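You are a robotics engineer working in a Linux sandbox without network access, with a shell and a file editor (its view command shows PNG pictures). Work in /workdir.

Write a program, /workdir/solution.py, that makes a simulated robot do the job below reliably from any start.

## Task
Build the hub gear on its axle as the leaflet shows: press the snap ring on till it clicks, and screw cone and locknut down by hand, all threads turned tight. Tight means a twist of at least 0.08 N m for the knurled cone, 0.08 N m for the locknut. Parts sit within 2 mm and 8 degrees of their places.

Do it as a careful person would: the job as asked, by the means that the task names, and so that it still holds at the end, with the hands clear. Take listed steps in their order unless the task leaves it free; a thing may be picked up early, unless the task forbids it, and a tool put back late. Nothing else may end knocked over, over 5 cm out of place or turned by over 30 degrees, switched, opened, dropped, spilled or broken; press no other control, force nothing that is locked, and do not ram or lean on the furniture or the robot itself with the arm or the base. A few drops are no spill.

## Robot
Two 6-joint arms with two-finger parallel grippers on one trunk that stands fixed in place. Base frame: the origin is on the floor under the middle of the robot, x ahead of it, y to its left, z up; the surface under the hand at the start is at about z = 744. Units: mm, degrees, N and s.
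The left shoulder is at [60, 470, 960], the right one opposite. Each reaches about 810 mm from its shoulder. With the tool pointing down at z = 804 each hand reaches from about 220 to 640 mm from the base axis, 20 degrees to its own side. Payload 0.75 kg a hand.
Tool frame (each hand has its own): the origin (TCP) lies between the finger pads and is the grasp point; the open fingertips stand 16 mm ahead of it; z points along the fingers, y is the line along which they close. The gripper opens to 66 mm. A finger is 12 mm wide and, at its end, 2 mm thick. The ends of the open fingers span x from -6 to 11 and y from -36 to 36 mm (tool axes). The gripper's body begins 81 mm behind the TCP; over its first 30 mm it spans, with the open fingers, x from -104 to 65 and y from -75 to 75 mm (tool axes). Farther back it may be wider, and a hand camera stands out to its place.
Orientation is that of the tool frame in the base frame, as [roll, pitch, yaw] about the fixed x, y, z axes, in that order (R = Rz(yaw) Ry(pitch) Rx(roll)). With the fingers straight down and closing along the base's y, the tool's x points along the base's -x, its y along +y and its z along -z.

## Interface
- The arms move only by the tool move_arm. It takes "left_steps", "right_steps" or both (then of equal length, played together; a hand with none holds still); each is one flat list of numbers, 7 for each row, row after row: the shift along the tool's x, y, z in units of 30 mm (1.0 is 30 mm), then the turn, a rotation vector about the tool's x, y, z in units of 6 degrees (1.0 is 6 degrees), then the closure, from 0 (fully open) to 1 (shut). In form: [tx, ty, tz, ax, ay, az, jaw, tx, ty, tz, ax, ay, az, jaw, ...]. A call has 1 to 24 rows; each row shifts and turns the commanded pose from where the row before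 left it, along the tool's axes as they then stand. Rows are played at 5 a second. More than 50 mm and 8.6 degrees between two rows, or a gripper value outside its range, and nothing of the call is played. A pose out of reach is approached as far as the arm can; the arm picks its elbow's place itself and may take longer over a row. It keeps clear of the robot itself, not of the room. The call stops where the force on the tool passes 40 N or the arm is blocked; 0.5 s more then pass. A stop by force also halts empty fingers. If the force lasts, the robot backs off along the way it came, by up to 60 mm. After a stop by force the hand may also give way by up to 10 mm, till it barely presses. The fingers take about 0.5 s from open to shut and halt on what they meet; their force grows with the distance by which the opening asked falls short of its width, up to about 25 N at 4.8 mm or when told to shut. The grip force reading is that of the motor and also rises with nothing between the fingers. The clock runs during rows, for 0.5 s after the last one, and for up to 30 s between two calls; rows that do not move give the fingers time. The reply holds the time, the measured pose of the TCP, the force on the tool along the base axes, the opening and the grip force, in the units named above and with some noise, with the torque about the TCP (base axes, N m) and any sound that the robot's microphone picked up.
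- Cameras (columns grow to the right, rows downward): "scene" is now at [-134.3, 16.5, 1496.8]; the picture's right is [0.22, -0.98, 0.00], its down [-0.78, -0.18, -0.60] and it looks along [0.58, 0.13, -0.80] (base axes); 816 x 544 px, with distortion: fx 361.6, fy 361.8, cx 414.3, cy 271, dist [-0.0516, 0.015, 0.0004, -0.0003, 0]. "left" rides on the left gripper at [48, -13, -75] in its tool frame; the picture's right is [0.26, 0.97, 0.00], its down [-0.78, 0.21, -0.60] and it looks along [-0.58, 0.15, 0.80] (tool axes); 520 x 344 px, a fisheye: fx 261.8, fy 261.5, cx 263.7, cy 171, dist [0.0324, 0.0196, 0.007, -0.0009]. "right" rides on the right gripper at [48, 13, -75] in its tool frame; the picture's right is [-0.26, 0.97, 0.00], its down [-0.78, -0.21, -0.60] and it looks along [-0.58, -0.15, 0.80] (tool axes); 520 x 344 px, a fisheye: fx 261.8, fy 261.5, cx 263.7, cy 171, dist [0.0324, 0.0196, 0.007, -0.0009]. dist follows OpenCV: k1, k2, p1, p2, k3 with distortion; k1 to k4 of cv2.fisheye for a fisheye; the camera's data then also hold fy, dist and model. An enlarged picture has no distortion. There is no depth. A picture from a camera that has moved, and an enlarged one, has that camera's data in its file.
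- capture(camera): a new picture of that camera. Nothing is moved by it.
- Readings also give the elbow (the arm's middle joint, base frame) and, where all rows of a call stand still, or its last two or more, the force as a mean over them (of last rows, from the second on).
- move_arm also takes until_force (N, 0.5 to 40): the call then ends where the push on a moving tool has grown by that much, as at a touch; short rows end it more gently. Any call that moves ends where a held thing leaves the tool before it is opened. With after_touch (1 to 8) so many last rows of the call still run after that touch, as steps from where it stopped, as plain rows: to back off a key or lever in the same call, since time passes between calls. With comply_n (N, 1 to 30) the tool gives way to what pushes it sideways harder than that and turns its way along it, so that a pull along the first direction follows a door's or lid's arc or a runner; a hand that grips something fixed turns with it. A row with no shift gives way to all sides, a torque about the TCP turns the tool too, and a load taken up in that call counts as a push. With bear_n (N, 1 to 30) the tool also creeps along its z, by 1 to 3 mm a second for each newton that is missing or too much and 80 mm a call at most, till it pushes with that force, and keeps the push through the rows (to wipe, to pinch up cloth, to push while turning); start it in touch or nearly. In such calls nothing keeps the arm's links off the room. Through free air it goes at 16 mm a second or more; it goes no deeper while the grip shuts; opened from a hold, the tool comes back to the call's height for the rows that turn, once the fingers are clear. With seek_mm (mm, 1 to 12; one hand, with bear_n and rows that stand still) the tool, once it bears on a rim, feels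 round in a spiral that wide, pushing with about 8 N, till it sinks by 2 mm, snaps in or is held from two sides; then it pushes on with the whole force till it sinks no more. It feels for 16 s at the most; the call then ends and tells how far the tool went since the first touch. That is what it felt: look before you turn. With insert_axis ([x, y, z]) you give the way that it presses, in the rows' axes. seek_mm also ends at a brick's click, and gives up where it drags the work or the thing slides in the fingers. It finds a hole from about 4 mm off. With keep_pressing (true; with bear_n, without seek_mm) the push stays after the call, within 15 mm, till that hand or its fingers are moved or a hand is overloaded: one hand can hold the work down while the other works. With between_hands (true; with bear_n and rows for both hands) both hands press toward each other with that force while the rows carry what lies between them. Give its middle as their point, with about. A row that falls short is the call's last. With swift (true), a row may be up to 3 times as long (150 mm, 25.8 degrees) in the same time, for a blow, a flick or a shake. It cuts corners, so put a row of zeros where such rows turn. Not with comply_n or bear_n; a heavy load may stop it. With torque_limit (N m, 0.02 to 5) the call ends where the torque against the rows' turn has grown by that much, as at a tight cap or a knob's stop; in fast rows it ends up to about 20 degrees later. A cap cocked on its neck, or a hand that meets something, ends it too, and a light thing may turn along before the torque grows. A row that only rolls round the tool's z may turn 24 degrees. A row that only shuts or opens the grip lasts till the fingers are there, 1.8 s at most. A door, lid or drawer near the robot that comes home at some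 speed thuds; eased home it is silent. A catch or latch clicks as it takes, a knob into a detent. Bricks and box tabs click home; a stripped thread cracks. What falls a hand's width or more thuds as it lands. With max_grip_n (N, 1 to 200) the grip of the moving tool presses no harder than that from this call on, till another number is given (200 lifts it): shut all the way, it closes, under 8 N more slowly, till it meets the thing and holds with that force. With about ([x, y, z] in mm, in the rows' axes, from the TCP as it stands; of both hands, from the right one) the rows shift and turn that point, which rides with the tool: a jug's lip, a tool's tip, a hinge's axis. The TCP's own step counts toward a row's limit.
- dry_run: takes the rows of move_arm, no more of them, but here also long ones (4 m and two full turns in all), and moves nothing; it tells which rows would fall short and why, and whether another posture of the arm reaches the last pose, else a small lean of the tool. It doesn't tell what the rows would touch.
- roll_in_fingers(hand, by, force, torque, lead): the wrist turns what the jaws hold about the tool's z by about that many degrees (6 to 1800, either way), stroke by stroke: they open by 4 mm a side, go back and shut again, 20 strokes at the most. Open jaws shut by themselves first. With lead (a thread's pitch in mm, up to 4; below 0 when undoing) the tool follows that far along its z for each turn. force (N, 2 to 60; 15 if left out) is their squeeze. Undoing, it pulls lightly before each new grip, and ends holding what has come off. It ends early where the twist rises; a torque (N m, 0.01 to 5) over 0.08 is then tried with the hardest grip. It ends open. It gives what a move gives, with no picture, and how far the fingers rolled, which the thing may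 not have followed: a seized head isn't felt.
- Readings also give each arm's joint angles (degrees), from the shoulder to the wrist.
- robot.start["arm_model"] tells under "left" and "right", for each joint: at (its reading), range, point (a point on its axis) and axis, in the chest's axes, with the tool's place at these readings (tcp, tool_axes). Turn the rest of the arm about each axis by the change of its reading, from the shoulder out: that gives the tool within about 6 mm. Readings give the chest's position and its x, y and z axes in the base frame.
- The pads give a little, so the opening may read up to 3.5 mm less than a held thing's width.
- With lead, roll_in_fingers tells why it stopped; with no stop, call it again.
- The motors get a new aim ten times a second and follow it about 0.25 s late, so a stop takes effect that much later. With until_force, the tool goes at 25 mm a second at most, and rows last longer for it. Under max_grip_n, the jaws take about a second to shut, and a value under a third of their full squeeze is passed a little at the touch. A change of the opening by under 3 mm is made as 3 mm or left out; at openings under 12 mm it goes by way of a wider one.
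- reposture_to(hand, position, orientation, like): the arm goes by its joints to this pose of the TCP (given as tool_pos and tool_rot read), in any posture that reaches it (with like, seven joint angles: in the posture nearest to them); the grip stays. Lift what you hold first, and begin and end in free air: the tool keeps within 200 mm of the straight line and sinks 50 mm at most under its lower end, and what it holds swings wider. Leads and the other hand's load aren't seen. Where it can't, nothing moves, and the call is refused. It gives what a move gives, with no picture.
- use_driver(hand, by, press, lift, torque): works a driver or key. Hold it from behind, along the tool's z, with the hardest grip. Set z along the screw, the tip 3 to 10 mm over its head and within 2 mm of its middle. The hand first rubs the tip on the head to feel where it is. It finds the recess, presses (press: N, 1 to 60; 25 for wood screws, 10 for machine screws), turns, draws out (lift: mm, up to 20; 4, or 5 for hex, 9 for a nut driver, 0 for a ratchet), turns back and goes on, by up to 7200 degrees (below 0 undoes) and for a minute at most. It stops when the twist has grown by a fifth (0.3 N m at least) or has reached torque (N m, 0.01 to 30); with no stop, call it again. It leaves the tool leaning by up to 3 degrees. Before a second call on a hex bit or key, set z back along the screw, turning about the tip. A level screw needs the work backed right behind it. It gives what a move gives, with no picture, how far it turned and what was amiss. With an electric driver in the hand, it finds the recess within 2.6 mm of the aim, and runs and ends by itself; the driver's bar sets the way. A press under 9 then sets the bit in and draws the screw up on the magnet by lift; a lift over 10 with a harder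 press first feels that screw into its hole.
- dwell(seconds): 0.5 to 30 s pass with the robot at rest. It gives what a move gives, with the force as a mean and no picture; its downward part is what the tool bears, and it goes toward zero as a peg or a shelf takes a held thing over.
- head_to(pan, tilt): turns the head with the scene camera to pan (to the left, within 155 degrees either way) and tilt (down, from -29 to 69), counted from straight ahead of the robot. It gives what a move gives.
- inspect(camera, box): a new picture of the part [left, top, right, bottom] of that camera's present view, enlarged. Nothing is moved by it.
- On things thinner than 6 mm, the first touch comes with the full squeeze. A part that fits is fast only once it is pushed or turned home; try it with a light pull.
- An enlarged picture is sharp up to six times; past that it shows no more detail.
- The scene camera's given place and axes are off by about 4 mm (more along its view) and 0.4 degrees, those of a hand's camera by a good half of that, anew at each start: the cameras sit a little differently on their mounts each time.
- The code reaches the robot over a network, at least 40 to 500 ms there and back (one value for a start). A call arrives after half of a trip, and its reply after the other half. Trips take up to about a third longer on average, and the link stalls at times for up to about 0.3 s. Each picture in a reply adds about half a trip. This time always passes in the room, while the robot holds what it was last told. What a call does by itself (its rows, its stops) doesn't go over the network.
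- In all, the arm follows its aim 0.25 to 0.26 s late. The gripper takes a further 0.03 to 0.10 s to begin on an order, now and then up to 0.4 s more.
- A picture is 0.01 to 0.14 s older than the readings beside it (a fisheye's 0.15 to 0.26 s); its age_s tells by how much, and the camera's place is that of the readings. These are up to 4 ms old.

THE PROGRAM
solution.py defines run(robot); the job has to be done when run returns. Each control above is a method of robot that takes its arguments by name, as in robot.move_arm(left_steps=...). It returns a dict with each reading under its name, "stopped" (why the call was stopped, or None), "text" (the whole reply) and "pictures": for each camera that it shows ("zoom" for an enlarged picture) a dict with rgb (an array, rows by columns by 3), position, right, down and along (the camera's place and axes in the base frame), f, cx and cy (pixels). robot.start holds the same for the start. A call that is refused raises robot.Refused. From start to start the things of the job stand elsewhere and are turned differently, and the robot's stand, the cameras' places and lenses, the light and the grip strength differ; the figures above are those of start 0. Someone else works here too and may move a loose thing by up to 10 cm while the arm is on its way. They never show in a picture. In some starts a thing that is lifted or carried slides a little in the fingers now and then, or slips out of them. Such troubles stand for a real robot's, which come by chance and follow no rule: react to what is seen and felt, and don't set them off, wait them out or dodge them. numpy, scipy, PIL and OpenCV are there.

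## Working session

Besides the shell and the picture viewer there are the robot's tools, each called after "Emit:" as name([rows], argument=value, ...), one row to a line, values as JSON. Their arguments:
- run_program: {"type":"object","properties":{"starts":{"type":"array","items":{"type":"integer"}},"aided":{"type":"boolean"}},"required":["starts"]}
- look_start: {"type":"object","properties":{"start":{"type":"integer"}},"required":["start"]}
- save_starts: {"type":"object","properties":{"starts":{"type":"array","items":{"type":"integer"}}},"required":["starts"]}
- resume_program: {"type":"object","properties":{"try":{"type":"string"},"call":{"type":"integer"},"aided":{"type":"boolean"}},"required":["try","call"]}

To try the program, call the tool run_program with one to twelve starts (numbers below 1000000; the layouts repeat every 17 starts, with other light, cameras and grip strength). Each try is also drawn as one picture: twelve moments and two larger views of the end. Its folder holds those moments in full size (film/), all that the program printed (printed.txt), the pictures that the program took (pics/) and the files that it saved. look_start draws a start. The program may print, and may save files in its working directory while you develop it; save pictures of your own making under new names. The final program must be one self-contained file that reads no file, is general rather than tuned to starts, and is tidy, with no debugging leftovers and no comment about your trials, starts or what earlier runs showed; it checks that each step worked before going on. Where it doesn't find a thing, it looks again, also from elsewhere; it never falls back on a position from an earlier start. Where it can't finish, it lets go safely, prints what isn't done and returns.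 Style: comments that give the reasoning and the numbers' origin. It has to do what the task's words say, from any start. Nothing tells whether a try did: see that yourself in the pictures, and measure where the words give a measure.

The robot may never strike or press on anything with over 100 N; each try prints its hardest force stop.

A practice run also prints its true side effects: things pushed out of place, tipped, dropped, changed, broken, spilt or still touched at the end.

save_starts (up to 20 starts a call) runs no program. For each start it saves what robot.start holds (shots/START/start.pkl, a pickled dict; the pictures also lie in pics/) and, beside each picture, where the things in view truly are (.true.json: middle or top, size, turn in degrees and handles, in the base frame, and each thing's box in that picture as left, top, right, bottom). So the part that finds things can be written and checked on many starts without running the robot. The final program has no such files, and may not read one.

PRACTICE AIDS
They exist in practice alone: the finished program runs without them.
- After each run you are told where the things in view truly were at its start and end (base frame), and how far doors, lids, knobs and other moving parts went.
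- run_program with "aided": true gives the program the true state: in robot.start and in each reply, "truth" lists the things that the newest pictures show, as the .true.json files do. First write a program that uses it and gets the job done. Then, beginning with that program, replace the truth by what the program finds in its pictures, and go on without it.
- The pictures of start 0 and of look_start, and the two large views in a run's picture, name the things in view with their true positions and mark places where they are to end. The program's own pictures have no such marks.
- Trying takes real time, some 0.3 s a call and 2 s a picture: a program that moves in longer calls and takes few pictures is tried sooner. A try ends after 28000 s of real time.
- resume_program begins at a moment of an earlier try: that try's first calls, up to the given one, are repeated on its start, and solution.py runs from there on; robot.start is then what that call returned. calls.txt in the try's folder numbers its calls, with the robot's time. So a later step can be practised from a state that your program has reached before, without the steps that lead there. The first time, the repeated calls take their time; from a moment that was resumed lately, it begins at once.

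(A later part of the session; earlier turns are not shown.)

```bash
cd /workdir; cat src/10_math.py src/20_vision.py
```

```text
import math

import cv2
import numpy as np
from scipy.spatial import ConvexHull
from scipy.spatial.transform import Rotation

# ---------------------------------------------------------------------------------------------
# Frames. Lengths are in mm, angles in degrees; a pose is a 4 x 4 matrix.
# ---------------------------------------------------------------------------------------------

DEG = math.pi / 180
UP = np.array([0.0, 0.0, 1.0])


def rot(vector):
    return cv2.Rodrigues(np.asarray(vector, float) * DEG)[0]


def rotvec(matrix):
    return Rotation.from_matrix(matrix).as_rotvec() / DEG


def rot_y(angle):
    return rot([0, angle, 0])


def rot_z(angle):
    return rot([0, 0, angle])


def pose(position=(0, 0, 0), rotation=None):
    T = np.eye(4)
    T[:3, 3] = position
    if rotation is not None:
        T[:3, :3] = rotation
    return T


def inverse(T):
    return pose(-T[:3, :3].T @ T[:3, 3], T[:3, :3].T)


def apply(T, points):
    return np.asarray(points, float) @ T[:3, :3].T + T[:3, 3]


def shifted(T, shift):
    return pose(T[:3, 3] + shift, T[:3, :3])


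def turned(T, vector, about):
    """T turned by a rotation vector (base axes) about a point."""
    R = rot(vector)
    return pose(about + R @ (T[:3, 3] - about), R @ T[:3, :3])


def unit(v):
    return v / (np.linalg.norm(v, axis=-1, keepdims=True) + 1e-12)


def norm(v):
    return float(np.linalg.norm(v))


def wrap(angle, period=360.0):
    return (angle + period / 2) % period - period / 2


def heading(v):
    return math.atan2(v[1], v[0]) / DEG


def polar(radius, angle, z=0.0):
    return np.array([radius * math.cos(angle * DEG), radius * math.sin(angle * DEG), z])


def lean_of(T):
    return math.acos(np.clip(T[2, 2], -1, 1)) / DEG


def yaw_of(T):
    return math.atan2(T[1, 0] - T[0, 1], T[0, 0] + T[1, 1]) / DEG


# ---------------------------------------------------------------------------------------------
# Seeing. Each thing is a wire model; its pose is found by laying the wires on the picture's
# edges. This needs no colour thresholds, so the light and the cameras' colour casts matter little.
# ---------------------------------------------------------------------------------------------

class Shape:
    """Edges to look for, and the solids that can hide them, in the thing's own frame."""

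    def __init__(self):
        self.points, self.tangents = np.zeros((0, 3)), np.zeros((0, 3))
        self.tags = np.zeros(0, int)
        self.barrels, self.tubes, self.blocks = [], [], []

    def _edge(self, points, tangents, tag):
        self.points = np.vstack([self.points, points])
        self.tangents = np.vstack([self.tangents, unit(tangents)])
        self.tags = np.append(self.tags, np.full(len(points), tag))
        return self

    def circle(self, radius, z, at=(0, 0), tag=0, span=(0, 360), step=1.0):
        count = max(6, int(np.clip(2 * math.pi * radius / step, 28, 120) * (span[1] - span[0]) / 360))
        a = (span[0] + (np.arange(count) + 0.5) / count * (span[1] - span[0])) * DEG
        c, s = np.cos(a), np.sin(a)
        return self._edge(np.stack([at[0] + radius * c, at[1] + radius * s, 0 * a + z], 1),
                          np.stack([-s, c, 0 * a], 1), tag)

    def line(self, a, b, tag=0, step=1.0):
        a, b = np.asarray(a, float), np.asarray(b, float)
        count = max(1, int(round(norm(b - a) / step)))
        t = (np.arange(count)[:, None] + 0.5) / count
        return self._edge(a + t * (b - a), np.tile(b - a, (count, 1)), tag)

    def outline(self, corners, z, tag=0, step=1.0):
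        for a, b in zip(corners, np.roll(corners, -1, 0)):
            self.line([a[0], a[1], z], [b[0], b[1], z], tag, step)
        return self

    def barrel(self, radius, z0, z1, at=(0, 0), tag=0):
        """A cylinder's two side contours, which depend on where it is seen from."""
        self.barrels.append((radius, z0, z1, np.asarray(at, float), tag))
        return self

    def tube(self, inner, outer, z0, z1, at=(0, 0)):
        self.tubes.append((inner, outer, z0, z1, np.asarray(at, float)))
        return self

    def block(self, corners):
        """A convex solid, kept as its faces' planes."""
        self.blocks.append(ConvexHull(np.asarray(corners, float)).equations)
        return self

    def prism(self, corners, z0, z1):
        return self.block([[x, y, z] for x, y in corners for z in (z0, z1)])

    def edges(self, eye):
        points, tangents, tags = [self.points], [self.tangents], [self.tags]
        for radius, z0, z1, at, tag in self.barrels:
            way = eye[:2] - at
            if norm(way) > 1.2 * radius:
                count = int(np.clip((z1 - z0) / 0.8, 3, 30))
                z = z0 + (np.arange(count) + 0.5) / count * (z1 - z0)
                for side in (-1, 1):
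                    foot = polar(radius, heading(way) + side * math.acos(radius / norm(way)) / DEG)
                    points.append(foot + [at[0], at[1], 0] + z[:, None] * UP)
                    tangents.append(np.tile(UP, (count, 1)))
                    tags.append(np.full(count, tag))
        return np.vstack(points), np.vstack(tangents), np.concatenate(tags)

    def hides(self, points, eye, grow):
        """Which points lie behind one of the solids, these being grown by so many mm."""
        way = eye - points
        hidden = np.zeros(len(points), bool)
        rise = np.where(np.abs(way[:, 2]) < 1e-6, 1e-6, way[:, 2])
        for inner, outer, z0, z1, at in self.tubes:
            ta, tb = (z0 - grow - points[:, 2]) / rise, (z1 + grow - points[:, 2]) / rise
            t0, t1 = np.maximum(np.minimum(ta, tb), 0), np.minimum(np.maximum(ta, tb), 1)
            p, w = points[:, :2] - at, way[:, :2]
            nearest = np.minimum(np.maximum(-(p * w).sum(1) / ((w * w).sum(1) + 1e-9), t0), t1)
            r0, r1, least = (np.linalg.norm(p + t[:, None] * w, axis=1) for t in (t0, t1, nearest))
            hidden |= (t0 < t1) & (least < outer + grow) & (np.maximum(r0, r1) > inner - grow - (inner == 0))
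        for planes in self.blocks:
            out, rate = points @ planes[:, :3].T + planes[:, 3] - grow, way @ planes[:, :3].T
            t = -out / np.where(np.abs(rate) < 1e-9, 1e-9, rate)
            hidden |= np.where(rate < 0, t, 0).max(1).clip(0) < np.where(rate >= 0, t, 1).min(1).clip(None, 1)
        return hidden


class View:
    """An enlarged picture (it has no distortion) with the pose that its camera is taken to have."""

    def __init__(self, picture, camera=None):
        self.camera = camera_pose(picture) if camera is None else camera
        self.f, self.centre = picture["f"], np.array([picture["cx"], picture["cy"]])
        self.rgb = np.asarray(picture["rgb"], np.float32)
        self.size = np.array(self.rgb.shape[1::-1])
        # The square root evens out the contrast of dark and of bright parts.
        self.image = cv2.GaussianBlur(16 * np.sqrt(self.rgb + 8), (0, 0), 0.8)
        self._fields = {}

    def project(self, points):
        p = (np.asarray(points, float) - self.camera[:3, 3]) @ self.camera[:3, :3]
        return self.f * p[..., :2] / np.maximum(p[..., 2:], 1.0) + self.centre

    def ray(self, pixel):
        return self.camera[:3, :3] @ np.append((np.asarray(pixel) - self.centre) / self.f, 1)

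    def on_level(self, pixel, z):
        way = self.ray(pixel)
        return self.camera[:3, 3] + way * (z - self.camera[2, 3]) / way[2]

    def scale(self, point):
        """Pixels per mm at a point."""
        return self.f / max(1.0, (point - self.camera[:3, 3]) @ self.camera[:3, 2])

    def inside(self, pixels, margin=3):
        return ((pixels > margin) & (pixels < self.size - 1 - margin)).all(-1)

    def sample(self, pixels, image=None):
        pixels = np.asarray(pixels, np.float32)
        flat = pixels.reshape(len(pixels), -1, 2)
        got = cv2.remap(self.image if image is None else image, flat[..., 0], flat[..., 1],
                        cv2.INTER_LINEAR, borderMode=cv2.BORDER_REPLICATE)
        return got.reshape(pixels.shape[:-1] + (-1,))

    def field(self, shrink):
        if shrink not in self._fields:
            small = cv2.resize(self.image, None, fx=1 / shrink, fy=1 / shrink, interpolation=cv2.INTER_AREA)
            self._fields[shrink] = edge_field(small)
        return self._fields[shrink]

    def visible(self, shape, T, others=(), tags=None):
        """The shape's edge points (base frame) that nothing hides, with their tangents."""
        eye = apply(inverse(T), self.camera[:3, 3])
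        points, tangents, tag = shape.edges(eye)
        keep = ~shape.hides(points, eye, -0.08)
        if tags is not None:
            keep &= np.isin(tag, tags)
        points, tangents, tag = apply(T, points[keep]), tangents[keep] @ T[:3, :3].T, tag[keep]
        keep = (points - self.camera[:3, 3]) @ self.camera[:3, 2] > 10
        for other, place, grow in others:
            back = inverse(place)
            keep &= ~other.hides(apply(back, points), apply(back, self.camera[:3, 3]), grow)
        return points[keep], tangents[keep], tag[keep]

    def normals(self, points, tangents):
        pixels = self.project(points)
        along = unit(self.project(points + 0.1 * tangents) - pixels)
        return pixels, np.stack([-along[:, 1], along[:, 0]], 1)


def camera_pose(picture):
    u, _, vt = np.linalg.svd(np.stack([picture[k] for k in ("right", "down", "along")], 1))
    return pose(picture["position"], u @ vt)


def edge_field(image, floor=2.5):
    """Each pixel's edge direction as a doubled angle, so that dark-to-light and light-to-dark
    count alike. Its length saturates, so a faint true edge counts about as much as a glaring one."""
    gx, gy = (cv2.Sobel(image, cv2.CV_32F, *d, scale=1 / 8) for d in ((1, 0), (0, 1)))
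    xx, yy, xy = (gx * gx).mean(2), (gy * gy).mean(2), (gx * gy).mean(2)
    return np.dstack([xx - yy, 2 * xy]) / (xx + yy + floor ** 2)[..., None]


def doubled(normals):
    return np.stack([normals[:, 0] ** 2 - normals[:, 1] ** 2, 2 * normals[:, 0] * normals[:, 1]], 1)


def slide_scores(field, pixels, normals, reach):
    """How well the edges fit for every shift of up to so many pixels."""
    low = np.floor(pixels.min(0)).astype(int)
    cell = np.round(pixels - low).astype(int)
    pattern = np.zeros((cell[:, 1].max() + 1, cell[:, 0].max() + 1, 2), np.float32)
    np.add.at(pattern, (cell[:, 1], cell[:, 0]), doubled(normals) / len(pixels))
    move = np.float32([[1, 0, reach - low[0]], [0, 1, reach - low[1]]])
    window = cv2.warpAffine(field, move, (pattern.shape[1] + 2 * reach, pattern.shape[0] + 2 * reach),
                            flags=cv2.INTER_NEAREST)
    return cv2.matchTemplate(window, pattern, cv2.TM_CCORR)


def slide(view, shape, guesses, reach_mm, others=(), tags=None, shrink=2):
    """The best of the guessed poses, each shifted across the line of sight to where it fits best."""
    best = (-1.0, guesses[0])
    for T in guesses:
        points, tangents, _ = view.visible(shape, T, others, tags)
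        if len(points) < 8:
            continue
        middle = points.mean(0)
        scale = view.scale(middle)
        reach = int(reach_mm * scale / shrink) + 1
        pixels, normals = view.normals(points, tangents)
        keep = view.inside(pixels, -reach * shrink)
        if keep.sum() < 8:
            continue
        scores = slide_scores(view.field(shrink), (pixels[keep] + 0.5) / shrink - 0.5, normals[keep], reach)
        row, column = np.unravel_index(scores.argmax(), scores.shape)
        if scores[row, column] > best[0]:
            shift = view.camera[:3, :2] @ [column - reach, row - reach] * shrink / scale
            best = (float(scores[row, column]), shifted(T, shift))
    return best


def nearest_edges(view, pixels, normals, reach):
    """Along each normal: the offset of the likeliest edge, and that edge's strength."""
    steps = np.arange(-math.ceil(reach) - 2, math.ceil(reach) + 2.1, 0.5)
    along = np.stack([normals[:, 1], -normals[:, 0]], 1)
    line = pixels[:, None] + steps[None, :, None] * normals[:, None]
    profile = sum(view.sample(line + k * along[:, None]) for k in (-1.5, 0, 1.5)) / 3
    slope = np.sqrt(((profile[:, 2:] - profile[:, :-2]) ** 2).mean(2))
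    steps, mid = steps[2:-2], slope[:, 1:-1]
    peak = (mid >= slope[:, :-2]) & (mid > slope[:, 2:])
    merit = peak * mid / (mid + 6) * np.exp(-0.5 * (steps / (0.7 * reach)) ** 2)
    k, rows = merit.argmax(1), np.arange(len(pixels))
    a, b, c = slope[rows, k], slope[rows, k + 1], slope[rows, k + 2]
    offset = steps[k] + 0.25 * np.clip((a - c) / np.minimum(a - 2 * b + c, -1e-6), -1, 1)
    return offset, b * peak[rows, k]


class Fit:
    """A fitted pose, with the share of the edges that were found and the pose's covariance
    (shift of the thing's origin in mm, then turn about it in degrees; base axes)."""

    def __init__(self, T, share=0.0, count=0, info=None, prior=None):
        self.T, self.share, self.count = T, share, count
        self.info = np.zeros((6, 6)) if info is None else info
        self.cov = np.eye(6) * 1e4 if prior is None else np.linalg.inv(self.info + prior)


def spread(shift, lean, yaw, height=None):
    """The information matrix of a guess with these standard deviations."""
    return np.diag(1 / np.array([shift, shift, shift if height is None else height, lean, lean, yaw]) ** 2)


def pose_step(T, start):
    return np.append(T[:3, 3] - start[:3, 3], rotvec(T[:3, :3] @ start[:3, :3].T))


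def stepped(T, step):
    return pose(T[:3, 3] + step[:3], rot(step[3:]) @ T[:3, :3])


def refine(sights, shape, T, prior, expected=None, tags=None, reaches=(8, 5, 3, 3, 2, 2)):
    """Robust least squares of a shape's pose on the edges in one or more (view, hiders) pairs.
    The prior is the information matrix of the expected pose."""
    expected = T if expected is None else expected
    fit = Fit(T)
    for reach in reaches:
        rows, offsets, strengths = [], [], []
        for view, others in sights:
            points, tangents, _ = view.visible(shape, T, others, tags)
            pixels, normals = view.normals(points, tangents)
            keep = view.inside(pixels)
            if keep.any():
                points, pixels, normals = points[keep], pixels[keep], normals[keep]
                offset, strength = nearest_edges(view, pixels, normals, reach)
                rate = np.stack([((view.project(points + 0.01 * e) - pixels) * normals).sum(1) / 0.01
                                 for e in np.eye(3)], 1)
                rows.append(np.hstack([rate, np.cross(points - T[:3, 3], rate) * DEG]))
                offsets.append(offset)
                strengths.append(strength)
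        if sum(map(len, rows)) < 8:
            return Fit(T)
        J, offset, strength = np.vstack(rows), np.concatenate(offsets), np.concatenate(strengths)
        # Neighbouring points share their errors (bevels, glints), so one counts as 1.5 px.
        trust = strength ** 2 / (strength ** 2 + 2.5 ** 2) / 1.5 ** 2
        step = np.zeros(6)
        for _ in range(4):
            weight = trust * np.clip(1 - ((offset - J @ step) / (0.9 * reach)) ** 2, 0, 1) ** 2
            info = J.T @ (J * weight[:, None])
            step = np.linalg.solve(info + prior, J.T @ (weight * offset) - prior @ pose_step(T, expected))
        T = stepped(T, step)
        found = (np.abs(offset - J @ step) < 1.0) & (strength > 1.5)
        fit = Fit(T, float(found.mean()), int(found.sum()), info, prior)
    return fit
```

```bash
cd /workdir; for f in dev/core.py dev/kin.py dev/ba.py dev/a3.py dev/a4.py dev/a5.py dev/a6.py dev/a7.py dev/pio.py dev/mont.py dev/plot.py; do echo "#### $f"; cat $f; done
```

```text
#### dev/core.py
import glob,os
for _f in sorted(glob.glob('/workdir/src/[0-9]*.py')):
    exec(compile(open(_f).read(),_f,'exec'))
np.set_printoptions(suppress=True,linewidth=200,precision=2)
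def overlay(view,items,scale=1,gain=1.0):
    im=np.clip(view.rgb[:,:,::-1]*gain,0,255).astype(np.uint8).copy()
    if scale!=1: im=cv2.resize(im,None,fx=scale,fy=scale,interpolation=cv2.INTER_CUBIC)
    cols=[(0,255,0),(255,0,255),(0,255,255),(0,0,255),(255,255,0)]
    for i,it in enumerate(items):
        shape,T=it[:2]; others=it[2] if len(it)>2 else ()
        p,t,_=view.visible(shape,T,others)
        for u,v in view.project(p):
            if abs(u)<5000 and abs(v)<5000: cv2.circle(im,(int(round(((u+.5)*scale-.5)*16)),int(round(((v+.5)*scale-.5)*16))),12,cols[i%5],-1,cv2.LINE_AA,4)
    return im
def grid(ims,cols,w=None):
    if w: ims=[cv2.resize(i,(w,int(w*i.shape[0]/i.shape[1])),interpolation=cv2.INTER_AREA if w<i.shape[1] else cv2.INTER_CUBIC) for i in ims]
    H=max(i.shape[0] for i in ims); W=max(i.shape[1] for i in ims)
    ims=[cv2.copyMakeBorder(i,0,H-i.shape[0],0,W-i.shape[1],0) for i in ims]
    while len(ims)%cols: ims.append(ims[0]*0)
    return np.vstack([np.hstack(ims[i:i+cols]) for i in range(0,len(ims),cols)])
def label(im,s,y=14):
    cv2.putText(im,s,(3,y),0,0.45,(0,0,0),3); cv2.putText(im,s,(3,y),0,0.45,(0,255,255),1); return im
#### dev/kin.py
import numpy as np
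from scipy.spatial.transform import Rotation as Ro
D=np.pi/180
def Rx(a): c,s=np.cos(a*D),np.sin(a*D); return np.array([[1,0,0],[0,c,-s],[0,s,c]])
def Ry(a): c,s=np.cos(a*D),np.sin(a*D); return np.array([[c,0,s],[0,1,0],[-s,0,c]])
def Rz(a): c,s=np.cos(a*D),np.sin(a*D); return np.array([[c,-s,0],[s,c,0],[0,0,1]])
def rpy2R(r): return Rz(r[2])@Ry(r[1])@Rx(r[0])
def R2rpy(R): return Ro.from_matrix(R).as_euler('xyz',degrees=True)
def rv(R): return Ro.from_matrix(R).as_rotvec()/D
def Rv(v): return Ro.from_rotvec(np.asarray(v,float)*D).as_matrix()
L1,OFF,L2,L3=305.85,11.228,300.0,199.8
SH={'left':np.array([60,470,960.]),'right':np.array([60,-470,960.])}
SG={'left':-1,'right':1}
def fk(h,q):
    s=SG[h]
    A=Rz(s*q[0]); p=SH[h]+A@Ry(q[1]+OFF)@[0,0,L1]
    B=A@Ry(q[1]+q[2]); p=p+B@[0,0,L2]
    C=B@Rz(s*q[3])@Ry(q[4])@Rz(s*q[5])
    return p+C@[0,0,L3],C
def ik(h,p,R,flip=False):
    s=SG[h]
    w=p-R[:,2]*L3-SH[h]
    az=np.arctan2(w[1],w[0])/D; r=np.hypot(w[0],w[1]); d=np.hypot(r,w[2])
    c=(d*d-L1*L1-L2*L2)/(2*L1*L2)
    if c>1: return None
    e=np.arccos(c)/D
    a=np.arctan2(r,w[2])/D-np.arctan2(L2*np.sin(e*D),L1+L2*c)/D
    B=Rz(az)@Ry(a+e); M=B.T@R
    b=np.arccos(np.clip(M[2,2],-1,1))/D
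    q4=np.arctan2(M[1,2],M[0,2])/D; q6=np.arctan2(M[2,1],-M[2,0])/D
    if flip: b=-b; q4=(q4+360)%360-180; q6=(q6+360)%360-180
    return np.array([s*az,a-OFF,e+OFF,s*q4,b,s*q6])
def rows_to(p0,R0,p1,R1,jaw,n=None,vmax=45,wmax=8):
    w=rv(R0.T@R1); d=p1-p0
    if n is None: n=max(1,int(np.ceil(max(np.linalg.norm(d)/vmax,np.linalg.norm(w)/wmax))))
    out=[];R=R0
    for i in range(n):
        out+=list(R.T@d/n/30)+list(w/n/6)+[jaw]; R=R@Rv(w/n)
    return [float(x) for x in out]
def pose_of(r,h): return np.array(r[h+'_tool_pos']),rpy2R(r[h+'_tool_rot'])
def toolR(az,tilt,flip=False):
    R=Rz(az)@Ry(180-tilt)
    return R@Rz(180) if flip else R
def project(pic,P):
    P=np.atleast_2d(P)-pic['position']
    x,y,z=P@pic['right'],P@pic['down'],P@pic['along']
    a,b=x/z,y/z
    m=pic.get('model')
    if m=='fisheye':
        r=np.hypot(x,y)+1e-9; t=np.arctan2(r,z); k=pic['dist']
        s=t*(1+k[0]*t**2+k[1]*t**4+k[2]*t**6+k[3]*t**8)/r; a,b=x*s,y*s
    elif m=='radial':
        k=pic['dist']; r2=a*a+b*b; s=1+k[0]*r2+k[1]*r2**2+k[4]*r2**3
        a,b=a*s+2*k[2]*a*b+k[3]*(r2+2*a*a),b*s+k[2]*(r2+2*b*b)+2*k[3]*a*b
    return np.stack([pic['f']*a+pic['cx'],pic.get('fy',pic['f'])*b+pic['cy']],1)
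def handcam(robot,h,p,R):
    """camera dict for tool pose p,R, with the mount read from the start picture"""
    s=robot.start; pc=s['pictures'][h]
    Rt=np.array(s['arm_model'][h]['tool_axes']).T; p0=np.array(s[h+'_tool_pos'])
    c=dict(pc); M=R@Rt.T
    c['position']=p+M@(pc['position']-p0)
    for k in ('right','down','along'): c[k]=M@pc[k]
    return c
def box_for(c,P,half):
    P=np.asarray(P,float); d=P-c['position']; z=d@c['along']; 
    pts=[P+half*c[k]*s for k in ('right','down') for s in (-1,1)]
    uv=project(c,np.array(pts)); H,W=c['rgb'].shape[:2]
    b=[uv[:,0].min(),uv[:,1].min(),uv[:,0].max(),uv[:,1].max()]
    return [int(round(v)) for v in (max(0,min(b[0],W-8)),max(0,min(b[1],H-8)),min(W,max(b[2],8)),min(H,max(b[3],8)))]
#### dev/ba.py
from core import *
def bundle(model,P,items,free,reaches=(6,4,3,2,2,1.5,1.5),prior=None,psig=2.0,verbose=True):
    """items: dicts with view,T (object pose), optional others, prior, expected, group-free."""
    P=dict(P); P0=dict(P)
    for reach in reaches:
        S=model(P); Sd=[model(dict(P,**{k:P[k]+1e-3})) for k in free]
        H=np.eye(len(free))/psig**2; g=-np.array([P[k]-P0[k] for k in free])/psig**2; keep=[]
        for it in items:
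            T=it['T']; Js=[];offs=[];sts=[]
            for v,oth in it['sights']:
                eye=apply(inverse(T),v.camera[:3,3]); p,t,tag=S.edges(eye)
                m=~S.hides(p,eye,-0.08); pw=apply(T,p); tw=t@T[:3,:3].T
                for o,pl,gr in oth: m&=~o.hides(apply(inverse(pl),pw),apply(inverse(pl),v.camera[:3,3]),gr)
                px,n=v.normals(pw,tw); m&=v.inside(px)
                if m.sum()<5: continue
                off,st=nearest_edges(v,px[m],n[m],reach)
                rate=np.stack([((v.project(pw[m]+0.01*e)-px[m])*n[m]).sum(1)/0.01 for e in np.eye(3)],1)
                Jp=np.hstack([rate,np.cross(pw[m]-T[:3,3],rate)*DEG]); Jq=[]
                for s in Sd:
                    p2=s.edges(eye)[0]
                    Jq.append(((v.project(apply(T,p2[m]))-px[m])*n[m]).sum(1)/1e-3 if len(p2)==len(p) else np.zeros(m.sum()))
                Js.append(np.hstack([Jp,np.array(Jq).T])); offs.append(off); sts.append(st)
            if not Js: continue
            J=np.vstack(Js); off=np.concatenate(offs); st=np.concatenate(sts)
            w=st**2/(st**2+6)*np.clip(1-(off/(reach*1.0))**2,0,1)**2/1.0
            A=J.T@(J*w[:,None]); b=J.T@(w*off); pr=it.get('prior',spread(20,5,5) if prior is None else prior)
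            A[:6,:6]+=pr; b[:6]-=pr@pose_step(T,it.setdefault('expected',T))
            Ai=np.linalg.inv(A[:6,:6]); H+=A[6:,6:]-A[6:,:6]@Ai@A[:6,6:]; g+=b[6:]-A[6:,:6]@Ai@b[:6]; keep.append((it,Ai,A[:6,6:],b[:6]))
            it['share']=float(((np.abs(off)<1)&(st>1.5)).mean())
        d=np.linalg.solve(H,g)
        for k,x in zip(free,d): P[k]+=x
        for it,Ai,B,b in keep: it['T']=stepped(it['T'],Ai@(b-B@d))
    sd=np.sqrt(np.diag(np.linalg.inv(H)))
    if verbose: print(', '.join('%s=%.2f(%.2f)'%(k,P[k],s) for k,s in zip(free,sd)),'share %.2f'%np.mean([i.get('share',0) for i in items]))
    return P
def rect(a,b): return np.array([[a,b],[-a,b],[-a,-b],[a,-b]],float)
def gear_outline(n,root,tip,wroot,wtip,phase):
    out=[]
    for k in range(n):
        a=phase+k*360/n
        for r,w in ((root,-wroot),(tip,-wtip),(tip,wtip),(root,wroot)): out.append(polar(r,a+w/2/r/DEG)[:2])
    return np.array(out)
#### dev/a3.py
import sys; sys.path.insert(0,'dev')
from ba import *
import pickle
P=dict(plate=31.8,pz=3.8,pedx=15,pedy=17.8,pedz=23.8,col=13,colz=26,sh=9.5,ax=5,top=116,sunz=56,sc=25,scr=4,scz=4.3,topr=4.5,shz=45,root=7.6,tip=9.4,wr=1.7,wt=.7,ph=0.,thz=96)
def base(P):
    s=Shape()
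    s.outline(rect(P['plate'],P['plate']),P['pz'],1,2).outline(rect(P['pedx'],P['pedy']),P['pedz'],2,2).prism(rect(P['plate'],P['plate']),0,P['pz']).prism(rect(P['pedx'],P['pedy']),0,P['pedz'])
    s.circle(P['col'],P['colz'],tag=3).tube(0,P['col'],24,P['colz']).tube(0,P['sh'],24,P['shz']).tube(0,P['root']-.3,24,P['sunz']).tube(0,P['ax'],24,P['top']-.5)
    s.barrel(P['sh'],27,44,tag=4).barrel(P['ax'],57,95,tag=5).circle(P['topr'],P['top'],tag=6).circle(P['ax'],P['thz'])
    s.outline(gear_outline(20,P['root'],P['tip'],P['wr'],P['wt'],P['ph']),P['sunz'],8)
    for c in rect(P['sc'],P['sc']): s.circle(P['scr'],P['scz'],c,tag=7)
    return s
out=pickle.load(open('dev/basefits.pkl','rb'))
items=[dict(sights=[(View(o['pic']),())],T=o['fit']) for o in out]
best=None
for ph in range(0,18,3):
  for sz in (55,56,57):
    s=Shape().outline(gear_outline(20,7.6,9.4,1.7,.7,ph),sz); sc=0
    for it in items[::3]:
        v=it['sights'][0][0]; p,t,_=v.visible(s,it['T']); px,n=v.normals(p,t); sc+=(v.sample(px,v.field(1))*doubled(n)).sum(1).mean()
    if best is None or sc>best[0]: best=(sc,ph,sz)
print(best); P['ph']=best[1]; P['sunz']=best[2]
free=[k for k in P if k not in('sc','pz','shz')]
P=bundle(base,P,items,free); P=bundle(base,P,items,free,reaches=(3,2,2,2,1.5,1.5,1.5,1.5))
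for o,it in zip(out,items): o['fit']=it['T']
pickle.dump(out,open('dev/basefits2.pkl','wb'))
cv2.imwrite('m0.png',grid([overlay(it['sights'][0][0],[(base(P),it['T'])],1.5) for it in items[8::43][:2]],2))
#### dev/a4.py
import sys; sys.path.insert(0,'dev')
from core import *
import kin,pickle
from scipy.optimize import least_squares
out=pickle.load(open('dev/basefits2.pkl','rb'))
def nominal_mount(h):
    s=1 if h=='left' else -1
    al=unit(np.array([-0.5760,0.1527*s,0.8031])); ri=unit(np.array([0.2562*s,0.9666,0])); ri=unit(ri-al*(al@ri))
    return pose([47.5,-12.5*s,-75.1],np.stack([ri,np.cross(al,ri),al],1))
for st in (0,1,3):
  start=pickle.load(open(f'runs/006_start{st}/log.pkl','rb'))[0]
  for h in ('left','right'):
    L=[o for o in out if o['st']==st and o['h']==h]
    Mh=inverse(pose(start[h+'_tool_pos'],np.array(start['arm_model'][h]['tool_axes']).T))@camera_pose(start['pictures'][h])
    data=[]
    for o in L:
        C=camera_pose(o['pic']); T=C@inverse(Mh); q=kin.ik(h,T[:3,3],T[:3,:3])
        data.append((q,inverse(o['fit'])@C,o['A'],o['qc']))
    def res(x,full=False):
        r=[]
        for q,rel,A,qc in data:
            p,R=kin.fk(h,q); 
            r2=np.hypot(*(p-R[:,2]*200-kin.SH[h])[:2]); 
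            dq=x[:6].copy(); dq[1]+=x[14]*(r2-500)/500; dq[2]+=x[15]*(np.sin((q[1]+q[2])*DEG)-1); dq[4]+=x[16]*np.hypot(*R[:2,2])*np.sign(R[:2,2]@(p-kin.SH[h])[:2])
            p,R=kin.fk(h,q+dq)
            C=pose(p,R)@Mh@pose(x[6:9],rot(x[9:12]))
            Tb=C@inverse(rel)  # base in world
            Tb=Tb@pose([0,0,50])
            e=pose_step(Tb,pose(A+[x[12],x[13],50])); r.append(e*(1 if full else np.array([1,1,1,3,3,3])))
        if full: return np.array(r)
        return np.concatenate(r+[x[:6]/10,x[6:9]/5,x[9:12]/.7,x[12:14]/4,x[14:]/5])
    s=least_squares(res,np.zeros(17),loss='soft_l1')
    print(st,h,len(L),'dq',s.x[:6],'mount',s.x[6:12],'A',s.x[12:14],'g',s.x[14:]); r=res(s.x,True); print('    rms',np.sqrt((r**2).mean(0)), 'mount rep',pose_step(Mh,nominal_mount(h)))
    if st==0 and h=='left':
        for d,e in zip(data,r): print('   ',d[0],d[0]-d[3],e)
#### dev/a5.py
import sys; sys.path.insert(0,'dev')
from ba import *
import pickle,kin
start,log=pickle.load(open('runs/007_start0/log.pkl','rb'))
MT={'left':[0.5,-0.02,0.23,0.08,-0.01,-0.03],'right':[-1.87,-0.99,3.53,0.06,0.09,0.11]}
G={'left':[0.24,-0.73,0.08],'right':[-0.29,0.81,0.1]}
def view(i):
    l=log[i]; h=l['h']
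    Mh=inverse(pose(start[h+'_tool_pos'],np.array(start['arm_model'][h]['tool_axes']).T))@camera_pose(start['pictures'][h])
    T=camera_pose(l['pic'])@inverse(Mh); q=kin.ik(h,T[:3,3],T[:3,:3])
    p,R=kin.fk(h,q); r2=np.hypot(*(p-R[:,2]*200-kin.SH[h])[:2]); dq=l['dq'].copy(); dq[1]+=G[h][0]*(r2-500)/500; dq[2]+=G[h][1]*(np.sin((q[1]+q[2])*DEG)-1)
    p,R=kin.fk(h,q+dq)
    return View(l['pic'],pose(p,R)@Mh@pose(MT[h][:3],rot(MT[h][3:])))
def ortho(v,T,z,half,n=520,gr=5,gain=1):
    a=(np.arange(n)-(n-1)/2)*2*half/n; X,Y=np.meshgrid(a,-a)
    px=v.project(apply(T,np.stack([X,Y,0*X+z],-1)))
    im=np.clip(v.sample(px,v.rgb)[:,:,::-1]*gain,0,255).astype(np.uint8).copy()
    for k in np.arange(-(half//gr)*gr,half+.01,gr):
        u=int(round(k*n/2/half+(n-1)/2)); ov=im.copy(); c=(0,0,255) if k==0 else (0,255,0)
        cv2.line(ov,(u,0),(u,n),c); cv2.line(ov,(0,u),(n,u),c); im=cv2.addWeighted(im,.65,ov,.35,0)
    return im
def centre(i,r,z,extra=()):
    v=view(i); s=Shape().circle(r,0)
    for r2 in extra: s.circle(r2,0)
    sc,T=slide(v,s,[pose([*log[i]['A'][:2],z])],10)
    T=pose(v.on_level(v.project(T[:3,3]),z))
    f=refine([(v,())],s,T,spread(5,.01,.01,.01),reaches=(10,10,8,8))
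    return v,f.T
if __name__=='__main__':
  ims=[]
  for i,r,z,half,gr,yaw in ((25,3.2,758,10,2,-90),(10,10.5,766,30,5,-98),(39,17.5,757,30,5,-90),(33,5,766,22,5,-86),(19,9,762,30,5,-90),(42,19,756,22,5,-90)):
    v,T=centre(i,r,z); print(log[i]['name'],T[:3,3]); ims.append(label(ortho(v,T@pose(rotation=rot_z(yaw)),0,half,gr=gr),f"{log[i]['name']} half {half} grid {gr}"))
  cv2.imwrite('m0.png',grid(ims,3))
#### dev/a6.py
import sys; sys.path.insert(0,'dev')
from ba import *
import pickle,kin
def nominal_mount(h):
    s=1 if h=='left' else -1
    al=unit(np.array([-0.5760,0.1527*s,0.8031])); ri=unit(np.array([0.2562*s,0.9666,0])); ri=unit(ri-al*(al@ri))
    return pose([47.5,-12.5*s,-75.1],np.stack([ri,np.cross(al,ri),al],1))
P=dict(xa=0.,xb=10.,y0=0.,t=1.8,zt=16.,xc=-19.,xd=19.5,yi=6.,yo=19.,yi2=6.,yo2=19.,w1=0.,w2=0.,xd2=19.5,dz=0.,dx=0.)
ZB=-30
def fingers(P,w):
    s=Shape()
    for sg in (-1,1):
        Y=lambda y:sg*(w/2+y+P['w1']*(66-w)/46)
        zt=P['zt']+sg*P['dz']; dx=sg*P['dx']
        tip=[np.array([x+dx,Y(y),zt]) for x,y in ((P['xa'],P['y0']),(P['xb'],P['y0']),(P['xb'],P['y0']+P['t']),(P['xa'],P['y0']+P['t']))]
        bas=[np.array([x+dx,Y(y),ZB]) for x,y in ((P['xc'],P['yi']),(P['xd'],P['yi2']),(P['xd2'],P['yo2']),(P['xc'],P['yo']))]
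        s.block(tip+bas)
        s.line(tip[0],tip[1],1,.5).line(tip[1],tip[2],1,.5)
        for k in (0,1,2): s.line(tip[k],tip[k]+(bas[k]-tip[k])*.8,2,.7)
    return s
groups=[]
for st in (0,1,3,4):
    start,log=pickle.load(open(f'runs/008_start{st}/log.pkl','rb'))
    for h in ('left','right'):
        L=[l for l in log if l['h']==h and l['name']=='own']
        groups.append(dict(st=st,h=h,T=np.eye(4),vs=[(View(l['pic'],nominal_mount(h)),l['r'][h+'_gripper_width']) for l in L[:3]]))
for g in groups:
    v,w=g['vs'][0]; sc,g['T']=slide(v,fingers(P,w),[shifted(np.eye(4),v.camera[:3,2]*d) for d in (-4,-2,0,2,4)],6,shrink=3)
    g['T']=refine([(v,())],fingers(P,w),g['T'],spread(3,.4,.4),expected=np.eye(4),reaches=(12,12,8,8,5)).T
free=['xa','xb','y0','t','xc','xd','yi','yo2','yi2','w1','xd2','dz','dx']
P0=dict(P)
for reach in (14,14,10,10,8,6,4,3,2,2,1.5,1.5,1.5):
    n=len(free); H=np.eye(n)/9; gg=-np.array([P[k]-P0[k] for k in free])/9; keep=[]
    for g in groups:
        A=np.zeros((6+n,6+n)); b=np.zeros(6+n); T=g['T']; sh=[]
        for v,w in g['vs']:
            S=fingers(P,w); eye=apply(inverse(T),v.camera[:3,3]); p,t,_=S.edges(eye); m=~S.hides(p,eye,-.3); pw=apply(T,p)
            px,nn=v.normals(pw,t@T[:3,:3].T); m&=v.inside(px); px,nn,pw=px[m],nn[m],pw[m]
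            off,stg=nearest_edges(v,px,nn,reach)
            rate=np.stack([((v.project(pw+0.01*e)-px)*nn).sum(1)/0.01 for e in np.eye(3)],1)
            Jq=[((v.project(apply(T,fingers(dict(P,**{k:P[k]+1e-4}),w).points[m]))-px)*nn).sum(1)/1e-4 for k in free]
            J=np.hstack([rate,np.cross(pw-T[:3,3],rate)*DEG,np.array(Jq).T]); wt=stg**2/(stg**2+6)*np.clip(1-(off/reach)**2,0,1)**2
            A+=J.T@(J*wt[:,None]); b+=J.T@(wt*off); sh.append(((abs(off)<1)&(stg>1.5)).mean())
        pr=spread(2,.25,.25); A[:6,:6]+=pr; b[:6]-=pr@pose_step(T,np.eye(4)); g['sh']=sh
        Ai=np.linalg.inv(A[:6,:6]); H+=A[6:,6:]-A[6:,:6]@Ai@A[:6,6:]; gg+=b[6:]-A[6:,:6]@Ai@b[:6]; keep.append((g,Ai,A[:6,6:],b[:6]))
    d=np.linalg.solve(H,gg)
    for k,x in zip(free,d): P[k]+=x
    for g,Ai,B,b in keep: g['T']=stepped(g['T'],Ai@(b-B@d))
print({k:round(P[k],2) for k in P})
for g in groups:
    M=nominal_mount(g['h']); Mt=inverse(g['T'])@M
    print(g['st'],g['h'],pose_step(g['T'],np.eye(4)),np.array(g['sh']),'mount err in cam frame',pose_step(inverse(M)@Mt,np.eye(4)))
gm=lambda im:(255*(im/255.)**0.6).astype(np.uint8)
g=groups[3]; cv2.imwrite('m0.png',grid([gm(overlay(v,[(fingers(P,w),g['T'])])) for v,w in g['vs']],3))
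#### dev/a7.py
import sys; sys.path.insert(0,'dev')
from a5 import *
def rep(pts,n):
    return np.vstack([(rot_z(360/n*k)@np.c_[pts,np.zeros(len(pts))].T).T[:,:2] for k in range(n)])
M={}
def model(name,base,yaw,fixed,**P):
    def d(f): M[name]=(f,P,base,yaw,fixed); return f
    return d
@model('cage',744,-91,['top'],ro=15.4,ri=9.6,top=5.,bot=.6,R=12.5,rb=2.,)
def _(P):
    s=Shape().circle(P['ro'],P['top']).circle(P['ri'],P['top']).circle(P['ro'],P['bot']).circle(P['ri'],P['bot']).tube(P['ri'],P['ro'],P['bot'],P['top'])
    for k in range(10): s.circle(P['rb'],P['top'],polar(P['R'],36*k)[:2])
    return s
@model('carrier',748,-90,['top'],ro=29,ri=9.8,top=10.,bot=0,R=16.8,rh=3.1,ro2=29,ri2=9.8)
def _(P):
    s=Shape().circle(P['ro'],P['top']).circle(P['ri'],P['top']).circle(P['ro'],P['bot']).circle(P['ri'],P['bot']).tube(P['ri'],P['ro'],P['bot'],P['top']).barrel(P['ro'],1,9)
    for k in range(3): s.circle(P['rh'],P['top'],polar(P['R'],90+120*k)[:2])
    return s
@model('pin',744,0,['top'],r=2.9,rt=2.1,top=20.,ch=19.2,bot=.8)
def _(P): return Shape().circle(P['rt'],P['top']).circle(P['r'],P['ch']).circle(P['r'],P['bot']).barrel(P['r'],1,19).tube(0,P['r'],P['bot'],P['ch'])
@model('planet',748,-90,['top'],top=10.,rc=3.75,ri=3.15,zc=9.4,root=7.4,tip=8.5,wr=1.6,wt=1.2)
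def _(P): return Shape().circle(P['rc'],P['top']).circle(P['ri'],P['zc']).outline(gear_outline(21,P['root'],P['tip'],P['wr'],P['wt'],0),P['top'],step=.6)
@model('gear ring',744,-98,['top'],ro=29,sh=16,bot=0,rs=24,top=22,rr=11.3,zr=17,ri=5.9,x0=-7.7,x1=7.8,y0=14,y1=15.4,y2=19.6,y3=21.,y4=17,xa=-5.6,xb=-4.4)
def _(P):
    s=Shape().circle(P['ro'],P['sh']).circle(P['ro'],P['bot']).circle(P['rs'],P['top']).circle(P['rs'],P['sh']).circle(P['rr'],P['top']).circle(P['rr'],P['zr']).circle(P['ri'],P['zr']).barrel(P['ro'],1,15)
    s.tube(P['ri'],P['ro'],0,min(P['sh'],P['zr'])).tube(P['rr'],P['rs'],10,P['top'])
    o=np.array([[P['x1'],P['y0']],[P['x1'],P['y4']],[P['xb'],P['y3']],[P['x0'],P['y2']],[P['x0'],P['y1']],[P['xa'],P['y0']]])
    return s.outline(o,P['top'],step=.7).outline(-o,P['top'],step=.7)
@model('pawl',744,143,['top'],top=13,x0=-7.3,x1=7.3,y0=-3.2,y1=-1.9,y2=1.9,y3=3.2,y4=-.8,xa=-5.4,xb=-4.4,bot=0)
def _(P):
    o=np.array([[P['x1'],P['y0']],[P['x1'],P['y4']],[P['xb'],P['y3']],[P['x0'],P['y2']],[P['x0'],P['y1']],[P['xa'],P['y0']]])
    s=Shape().outline(o,P['top'],step=.5).outline(o,P['bot'],step=.5).prism(o,P['bot'],P['top'])
    for c in o: s.line([*c,1],[*c,12])
    return s
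@model('ball ring',744,-89,['top'],ro=29,sh=16.5,bot=0,rs=20.7,top=18,rr=16.3,rr2=15.8,zr=15,ri=9.6)
def _(P):
    return Shape().circle(P['ro'],P['sh']).circle(P['ro'],P['bot']).circle(P['rs'],P['top']).circle(P['rr'],P['top']).circle(P['rr2'],P['zr']).circle(P['ri'],P['zr']).barrel(P['ro'],1,15).tube(P['ri'],P['ro'],0,min(P['zr'],P['sh'])).tube(P['rr'],P['rs'],0,P['top'])
@model('driver',744,-86,['top'],top=22,rt=16.2,rh=17,zc=21,rf=21,zf=11,zb=8,ri=4.9,sw=3.3,sr=15)
def _(P):
    s=Shape().circle(P['ri'],P['top']).circle(P['rf'],P['zf']).circle(P['rf'],P['zb']).tube(0,P['rf'],P['zb'],P['zf']).tube(0,P['rt'],P['zf'],P['top']).barrel(P['rh'],12,20)
    for k in range(3):
        a=90+120*k; s.circle(P['rt'],P['top'],span=(a+13,a+107)).circle(P['rh'],P['zc'],span=(a+13,a+107)).circle(P['rh'],P['zf'],span=(a+13,a+107)); R=rot_z(a)
        s.line(R@[P['sr'],-P['sw'],22],R@[P['sr'],P['sw'],22],step=.5)
        for g in (-1,1): s.line(R@[P['sr'],g*P['sw'],22],R@[15.9,g*P['sw'],22],step=.3)
    return s
@model('dust',752,-90,['top'],top=3,ro=27,ri=17.4,bot=0)
def _(P): return Shape().circle(P['ro'],3).circle(P['ri'],3).circle(P['ro'],P['bot']).tube(P['ri'],P['ro'],P['bot'],3)
@model('sprocket',753.5,-90,['top'],top=3,tip=28.8,wt=3.6,mid=24.5,wm=5.2,root=22.5,ri=17.3,lw=2.7,lr=15.3)
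def _(P):
    s=Shape()
    for k in range(13):
        R=rot_z(180+k*360/13)
        s.line(R@[P['tip'],-P['wt']/2,3],R@[P['tip'],P['wt']/2,3],step=.8)
        for g in (-1,1): s.line(R@[P['tip'],g*P['wt']/2,3],R@[P['mid'],g*P['wm']/2,3],step=.8)
        R=rot_z(180+(k+.5)*360/13); s.line(R@[P['root'],-.8,3],R@[P['root'],.8,3])
    for k in range(3):
        a=90+120*k; s.circle(P['ri'],3,span=(a+10,a+110)); R=rot_z(a); s.line(R@[P['lr'],-P['lw'],3],R@[P['lr'],P['lw'],3],step=.5)
        for g in (-1,1): s.line(R@[P['lr'],g*P['lw'],3],R@[17,g*P['lw'],3],step=.4)
    return s
@model('snap',753.7,-90,['top'],top=1.25,ro=20.3,ri=17.7)
def _(P): return Shape().circle(P['ro'],P['top']).circle(P['ri'],P['top'])
@model('cone',744,0,['top'],top=8,ro=10.8,ri=4.9,rb=11,bot=0)
def _(P): return Shape().circle(P['ro'],8).circle(P['ri'],8).circle(P['rb'],P['bot']).barrel(P['rb'],1,7).tube(0,P['ro'],P['bot'],8)
@model('nut',748,-90,['top'],top=8,ro=7.4,rc=4.9,ri=4.2,zc=7.4,ac=8.6,bot=.6)
def _(P):
    s=Shape().circle(P['ro'],8).circle(P['rc'],8).circle(P['ri'],P['zc']); o=np.array([polar(P['ac'],60*k)[:2] for k in range(6)])
    s.outline(o,P['bot']).prism(o,P['bot'],7.3)
    for c in o: s.line([*c,1],[*c,7],step=.5)
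    return s
@model('clutch',746,-105,['top'],top=12,ro=10.8,ri=5,rn=8,w=2.6,zn=8,bot=0)
def _(P):
    s=Shape().circle(P['ri'],12).circle(P['ro'],P['bot']).barrel(P['ro'],1,7).tube(0,P['ro'],P['bot'],P['zn']).tube(0,P['rn'],0,12)
    for k in range(4):
        a=90*k; R=rot_z(a); s.circle(P['ro'],12,span=(a-13,a+13),step=.6).circle(P['rn'],12,span=(a+21,a+69),step=.6).circle(P['ro'],P['zn'],span=(a+18,a+72),step=.6)
        for g in (-1,1): s.line(R@[7.7,g*P['w'],12],R@[10.4,g*P['w'],12],step=.5)
        s.prism([(R@[x,y,0])[:2] for x in (7,10.4) for y in (-P['w'],P['w'])],0,12)
    return s
if __name__=='__main__':
  ims=[]
  for name in sys.argv[1:] or M:
    f,P,base,yaw,fixed=M[name]; P={k:float(v) for k,v in P.items()}
    items=[]
    for i,l in enumerate(log):
        if l['name']!=name or i in(21,): continue
        v=view(i); b=744 if i in (8,9) else base; S=f(P)
        ys=np.arange(0,360,6) if name in('cage','planet','nut','pawl','clutch') else [yaw]
        gs=[pose([*l['A'][:2],b],rot_z(y)) for y in ys]
        if name=='clutch': gs=[pose([*l['A'][:2],b],rot(polar(12,a))@rot_z(y)) for y in range(0,90,8) for a in range(0,360,45)]
        sc,T=slide(v,S,gs,9,shrink=3)
        top=apply(T,[0,0,P['top']]); T=shifted(T,v.on_level(v.project(top),b+P['top'])-top)
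        lean=8 if name=='clutch' else .15
        T=refine([(v,())],S,T,spread(5,lean,5,.3),reaches=(10,10,8)).T
        items.append(dict(sights=[(v,())],T=T,prior=spread(5,lean,5,.1 if name!='clutch' else 1)))
    print(name,end=': '); free=[k for k in P if k not in fixed]
    P=bundle(f,P,items,free,reaches=(8,8,6,6,4,3,2,2,1.5,1.5))
    it=items[min(1,len(items)-1)]; ims.append(label(overlay(it['sights'][0][0],[(f(P),it['T'])],gain=1.3),name))
  cv2.imwrite('m0.png',grid(ims,4,400))
#### dev/pio.py
import json,cv2,numpy as np
def load(path):
    path=path.replace('.png','').replace('.json','')
    p=json.load(open(path+'.json'))
    for k in ('position','right','down','along','dist'):
        if k in p: p[k]=np.array(p[k],float)
    p['rgb']=cv2.imread(path+'.png')[:,:,::-1].copy()
    return p
def ray(p,u,v):
    return p['along']+p['right']*(u-p['cx'])/p['f']+p['down']*(v-p['cy'])/p['f']
def onz(p,u,v,z):
    d=ray(p,u,v); return p['position']+d*(z-p['position'][2])/d[2]
#### dev/mont.py
import sys,cv2,numpy as np
# usage: mont.py out cols width files...
out,cols,w=sys.argv[1],int(sys.argv[2]),int(sys.argv[3])
ims=[]
for f in sys.argv[4:]:
    im=cv2.imread(f)
    if im is None: continue
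    h=int(round(w*im.shape[0]/im.shape[1])); im=cv2.resize(im,(w,h),interpolation=cv2.INTER_AREA if w<im.shape[1] else cv2.INTER_CUBIC)
    cv2.putText(im,f.split('/')[-1][:-4],(3,14),0,0.45,(0,0,0),3); cv2.putText(im,f.split('/')[-1][:-4],(3,14),0,0.45,(0,255,255),1); ims.append(im)
H=max(i.shape[0] for i in ims)
ims=[cv2.copyMakeBorder(i,0,H-i.shape[0],0,0,0) for i in ims]
while len(ims)%cols: ims.append(ims[0]*0)
cv2.imwrite(out,np.vstack([np.hstack(ims[i:i+cols]) for i in range(0,len(ims),cols)]))
#### dev/plot.py
import numpy as np,cv2
def plots(series,out,W=1500,H=170):
    ims=[]
    cols=[(0,0,255),(255,0,0),(0,150,0),(0,0,0),(200,0,200),(0,150,200)]
    for name,ys in series:
        im=np.full((H,W,3),255,np.uint8)
        lo=min(np.nanmin(y) for y in ys); hi=max(np.nanmax(y) for y in ys)+1e-9
        for y,c in zip(ys,cols):
            x=np.arange(len(y))*(W-80)/max(1,len(y)-1)+70
            pts=np.stack([x,H-10-(np.array(y)-lo)/(hi-lo)*(H-20)],1).astype(np.int32)
            cv2.polylines(im,[pts],False,c,1)
            for p in pts: cv2.circle(im,tuple(int(v) for v in p),2,c,-1)
        cv2.putText(im,'%.2f'%hi,(2,14),0,.45,0); cv2.putText(im,'%.2f'%lo,(2,H-6),0,.45,0); cv2.putText(im,name,(2,H//2),0,.5,0)
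        cv2.line(im,(0,H-1),(W,H-1),(0,0,0)); ims.append(im)
    cv2.imwrite(out,np.vstack(ims))
```

```bash
cd /workdir; cat solution.py; ls runs/007_start0 runs/007_start0/pics | head -100; cat shots/0/*.true.json | head -60; ls shots/0 shots/0/pics
```

```text
import sys, os; sys.path.insert(0,'/workdir/dev')
import numpy as np, cv2, time, pickle
from kin import *
def run(robot):
    log=[]
    r=robot.reposture_to(hand='right',position=[350,-330,1011],orientation=[180,0,180])
    h='left'
    p,R=np.array([420,40,910.]),toolR(-50,15)
    for mode in ('plain','trig'):
      for j,st in ((0,0.02),(3,0.05),(4,0.05),(2,0.05)):
        p,R=np.array([420,40,910.]),toolR(-50,15)
        r=robot.reposture_to(hand=h,position=list(p),orientation=list(R2rpy(R)))
        q=ik(h,p,R); q[j]+=1.2; p1,R1=fk(h,q); r=robot.move_arm(left_steps=rows_to(p,R,p1,R1,0,n=3)); p,R=p1,R1
        for k in range(30):
            q[j]+=st; p1,R1=fk(h,q)
            rows=rows_to(p,R,p1,R1,0)
            if mode=='trig': rows=rows_to(p,R,p1,R1@Rz(3),0)+rows_to(p1,R1@Rz(3),p1,R1,0)
            r=robot.move_arm(left_steps=rows); p,R=p1,R1
            log.append((q.copy(),r))
    pickle.dump(log,open('log.pkl','wb'))
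runs/007_start0:
calls.txt
film
film.png
log.pkl
pics
printed.txt
solution.py

runs/007_start0/pics:
000_left.json
000_left.png
000_right.json
000_right.png
000_scene.json
000_scene.png
006_zoom.json
006_zoom.png
011_zoom.json
011_zoom.png
016_zoom.json
016_zoom.png
021_zoom.json
021_zoom.png
026_zoom.json
026_zoom.png
031_zoom.json
031_zoom.png
036_zoom.json
036_zoom.png
041_zoom.json
041_zoom.png
046_zoom.json
046_zoom.png
051_zoom.json
051_zoom.png
056_zoom.json
056_zoom.png
061_zoom.json
061_zoom.png
066_zoom.json
066_zoom.png
071_zoom.json
071_zoom.png
076_zoom.json
076_zoom.png
081_zoom.json
081_zoom.png
086_zoom.json
086_zoom.png
091_zoom.json
091_zoom.png
096_zoom.json
096_zoom.png
101_zoom.json
101_zoom.png
106_zoom.json
106_zoom.png
110_zoom.json
110_zoom.png
115_zoom.json
115_zoom.png
120_zoom.json
120_zoom.png
125_zoom.json
125_zoom.png
129_zoom.json
129_zoom.png
134_zoom.json
134_zoom.png
139_zoom.json
139_zoom.png
143_zoom.json
143_zoom.png
148_zoom.json
148_zoom.png
152_zoom.json
152_zoom.png
157_zoom.json
157_zoom.png
162_zoom.json
162_zoom.png
167_zoom.json
167_zoom.png
172_zoom.json
172_zoom.png
176_zoom.json
176_zoom.png
181_zoom.json
181_zoom.png
185_zoom.json
185_zoom.png
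190_zoom.json
190_zoom.png
194_zoom.json
194_zoom.png
199_zoom.json
199_zoom.png
203_zoom.json
203_zoom.png
shots/0:
pics
start.pkl

shots/0/pics:
000_left.json
000_left.png
000_left.true.json
000_right.json
000_right.png
000_right.true.json
000_scene.json
000_scene.png
000_scene.true.jsoncat: 'shots/0/*.true.json': No such file or directory
```

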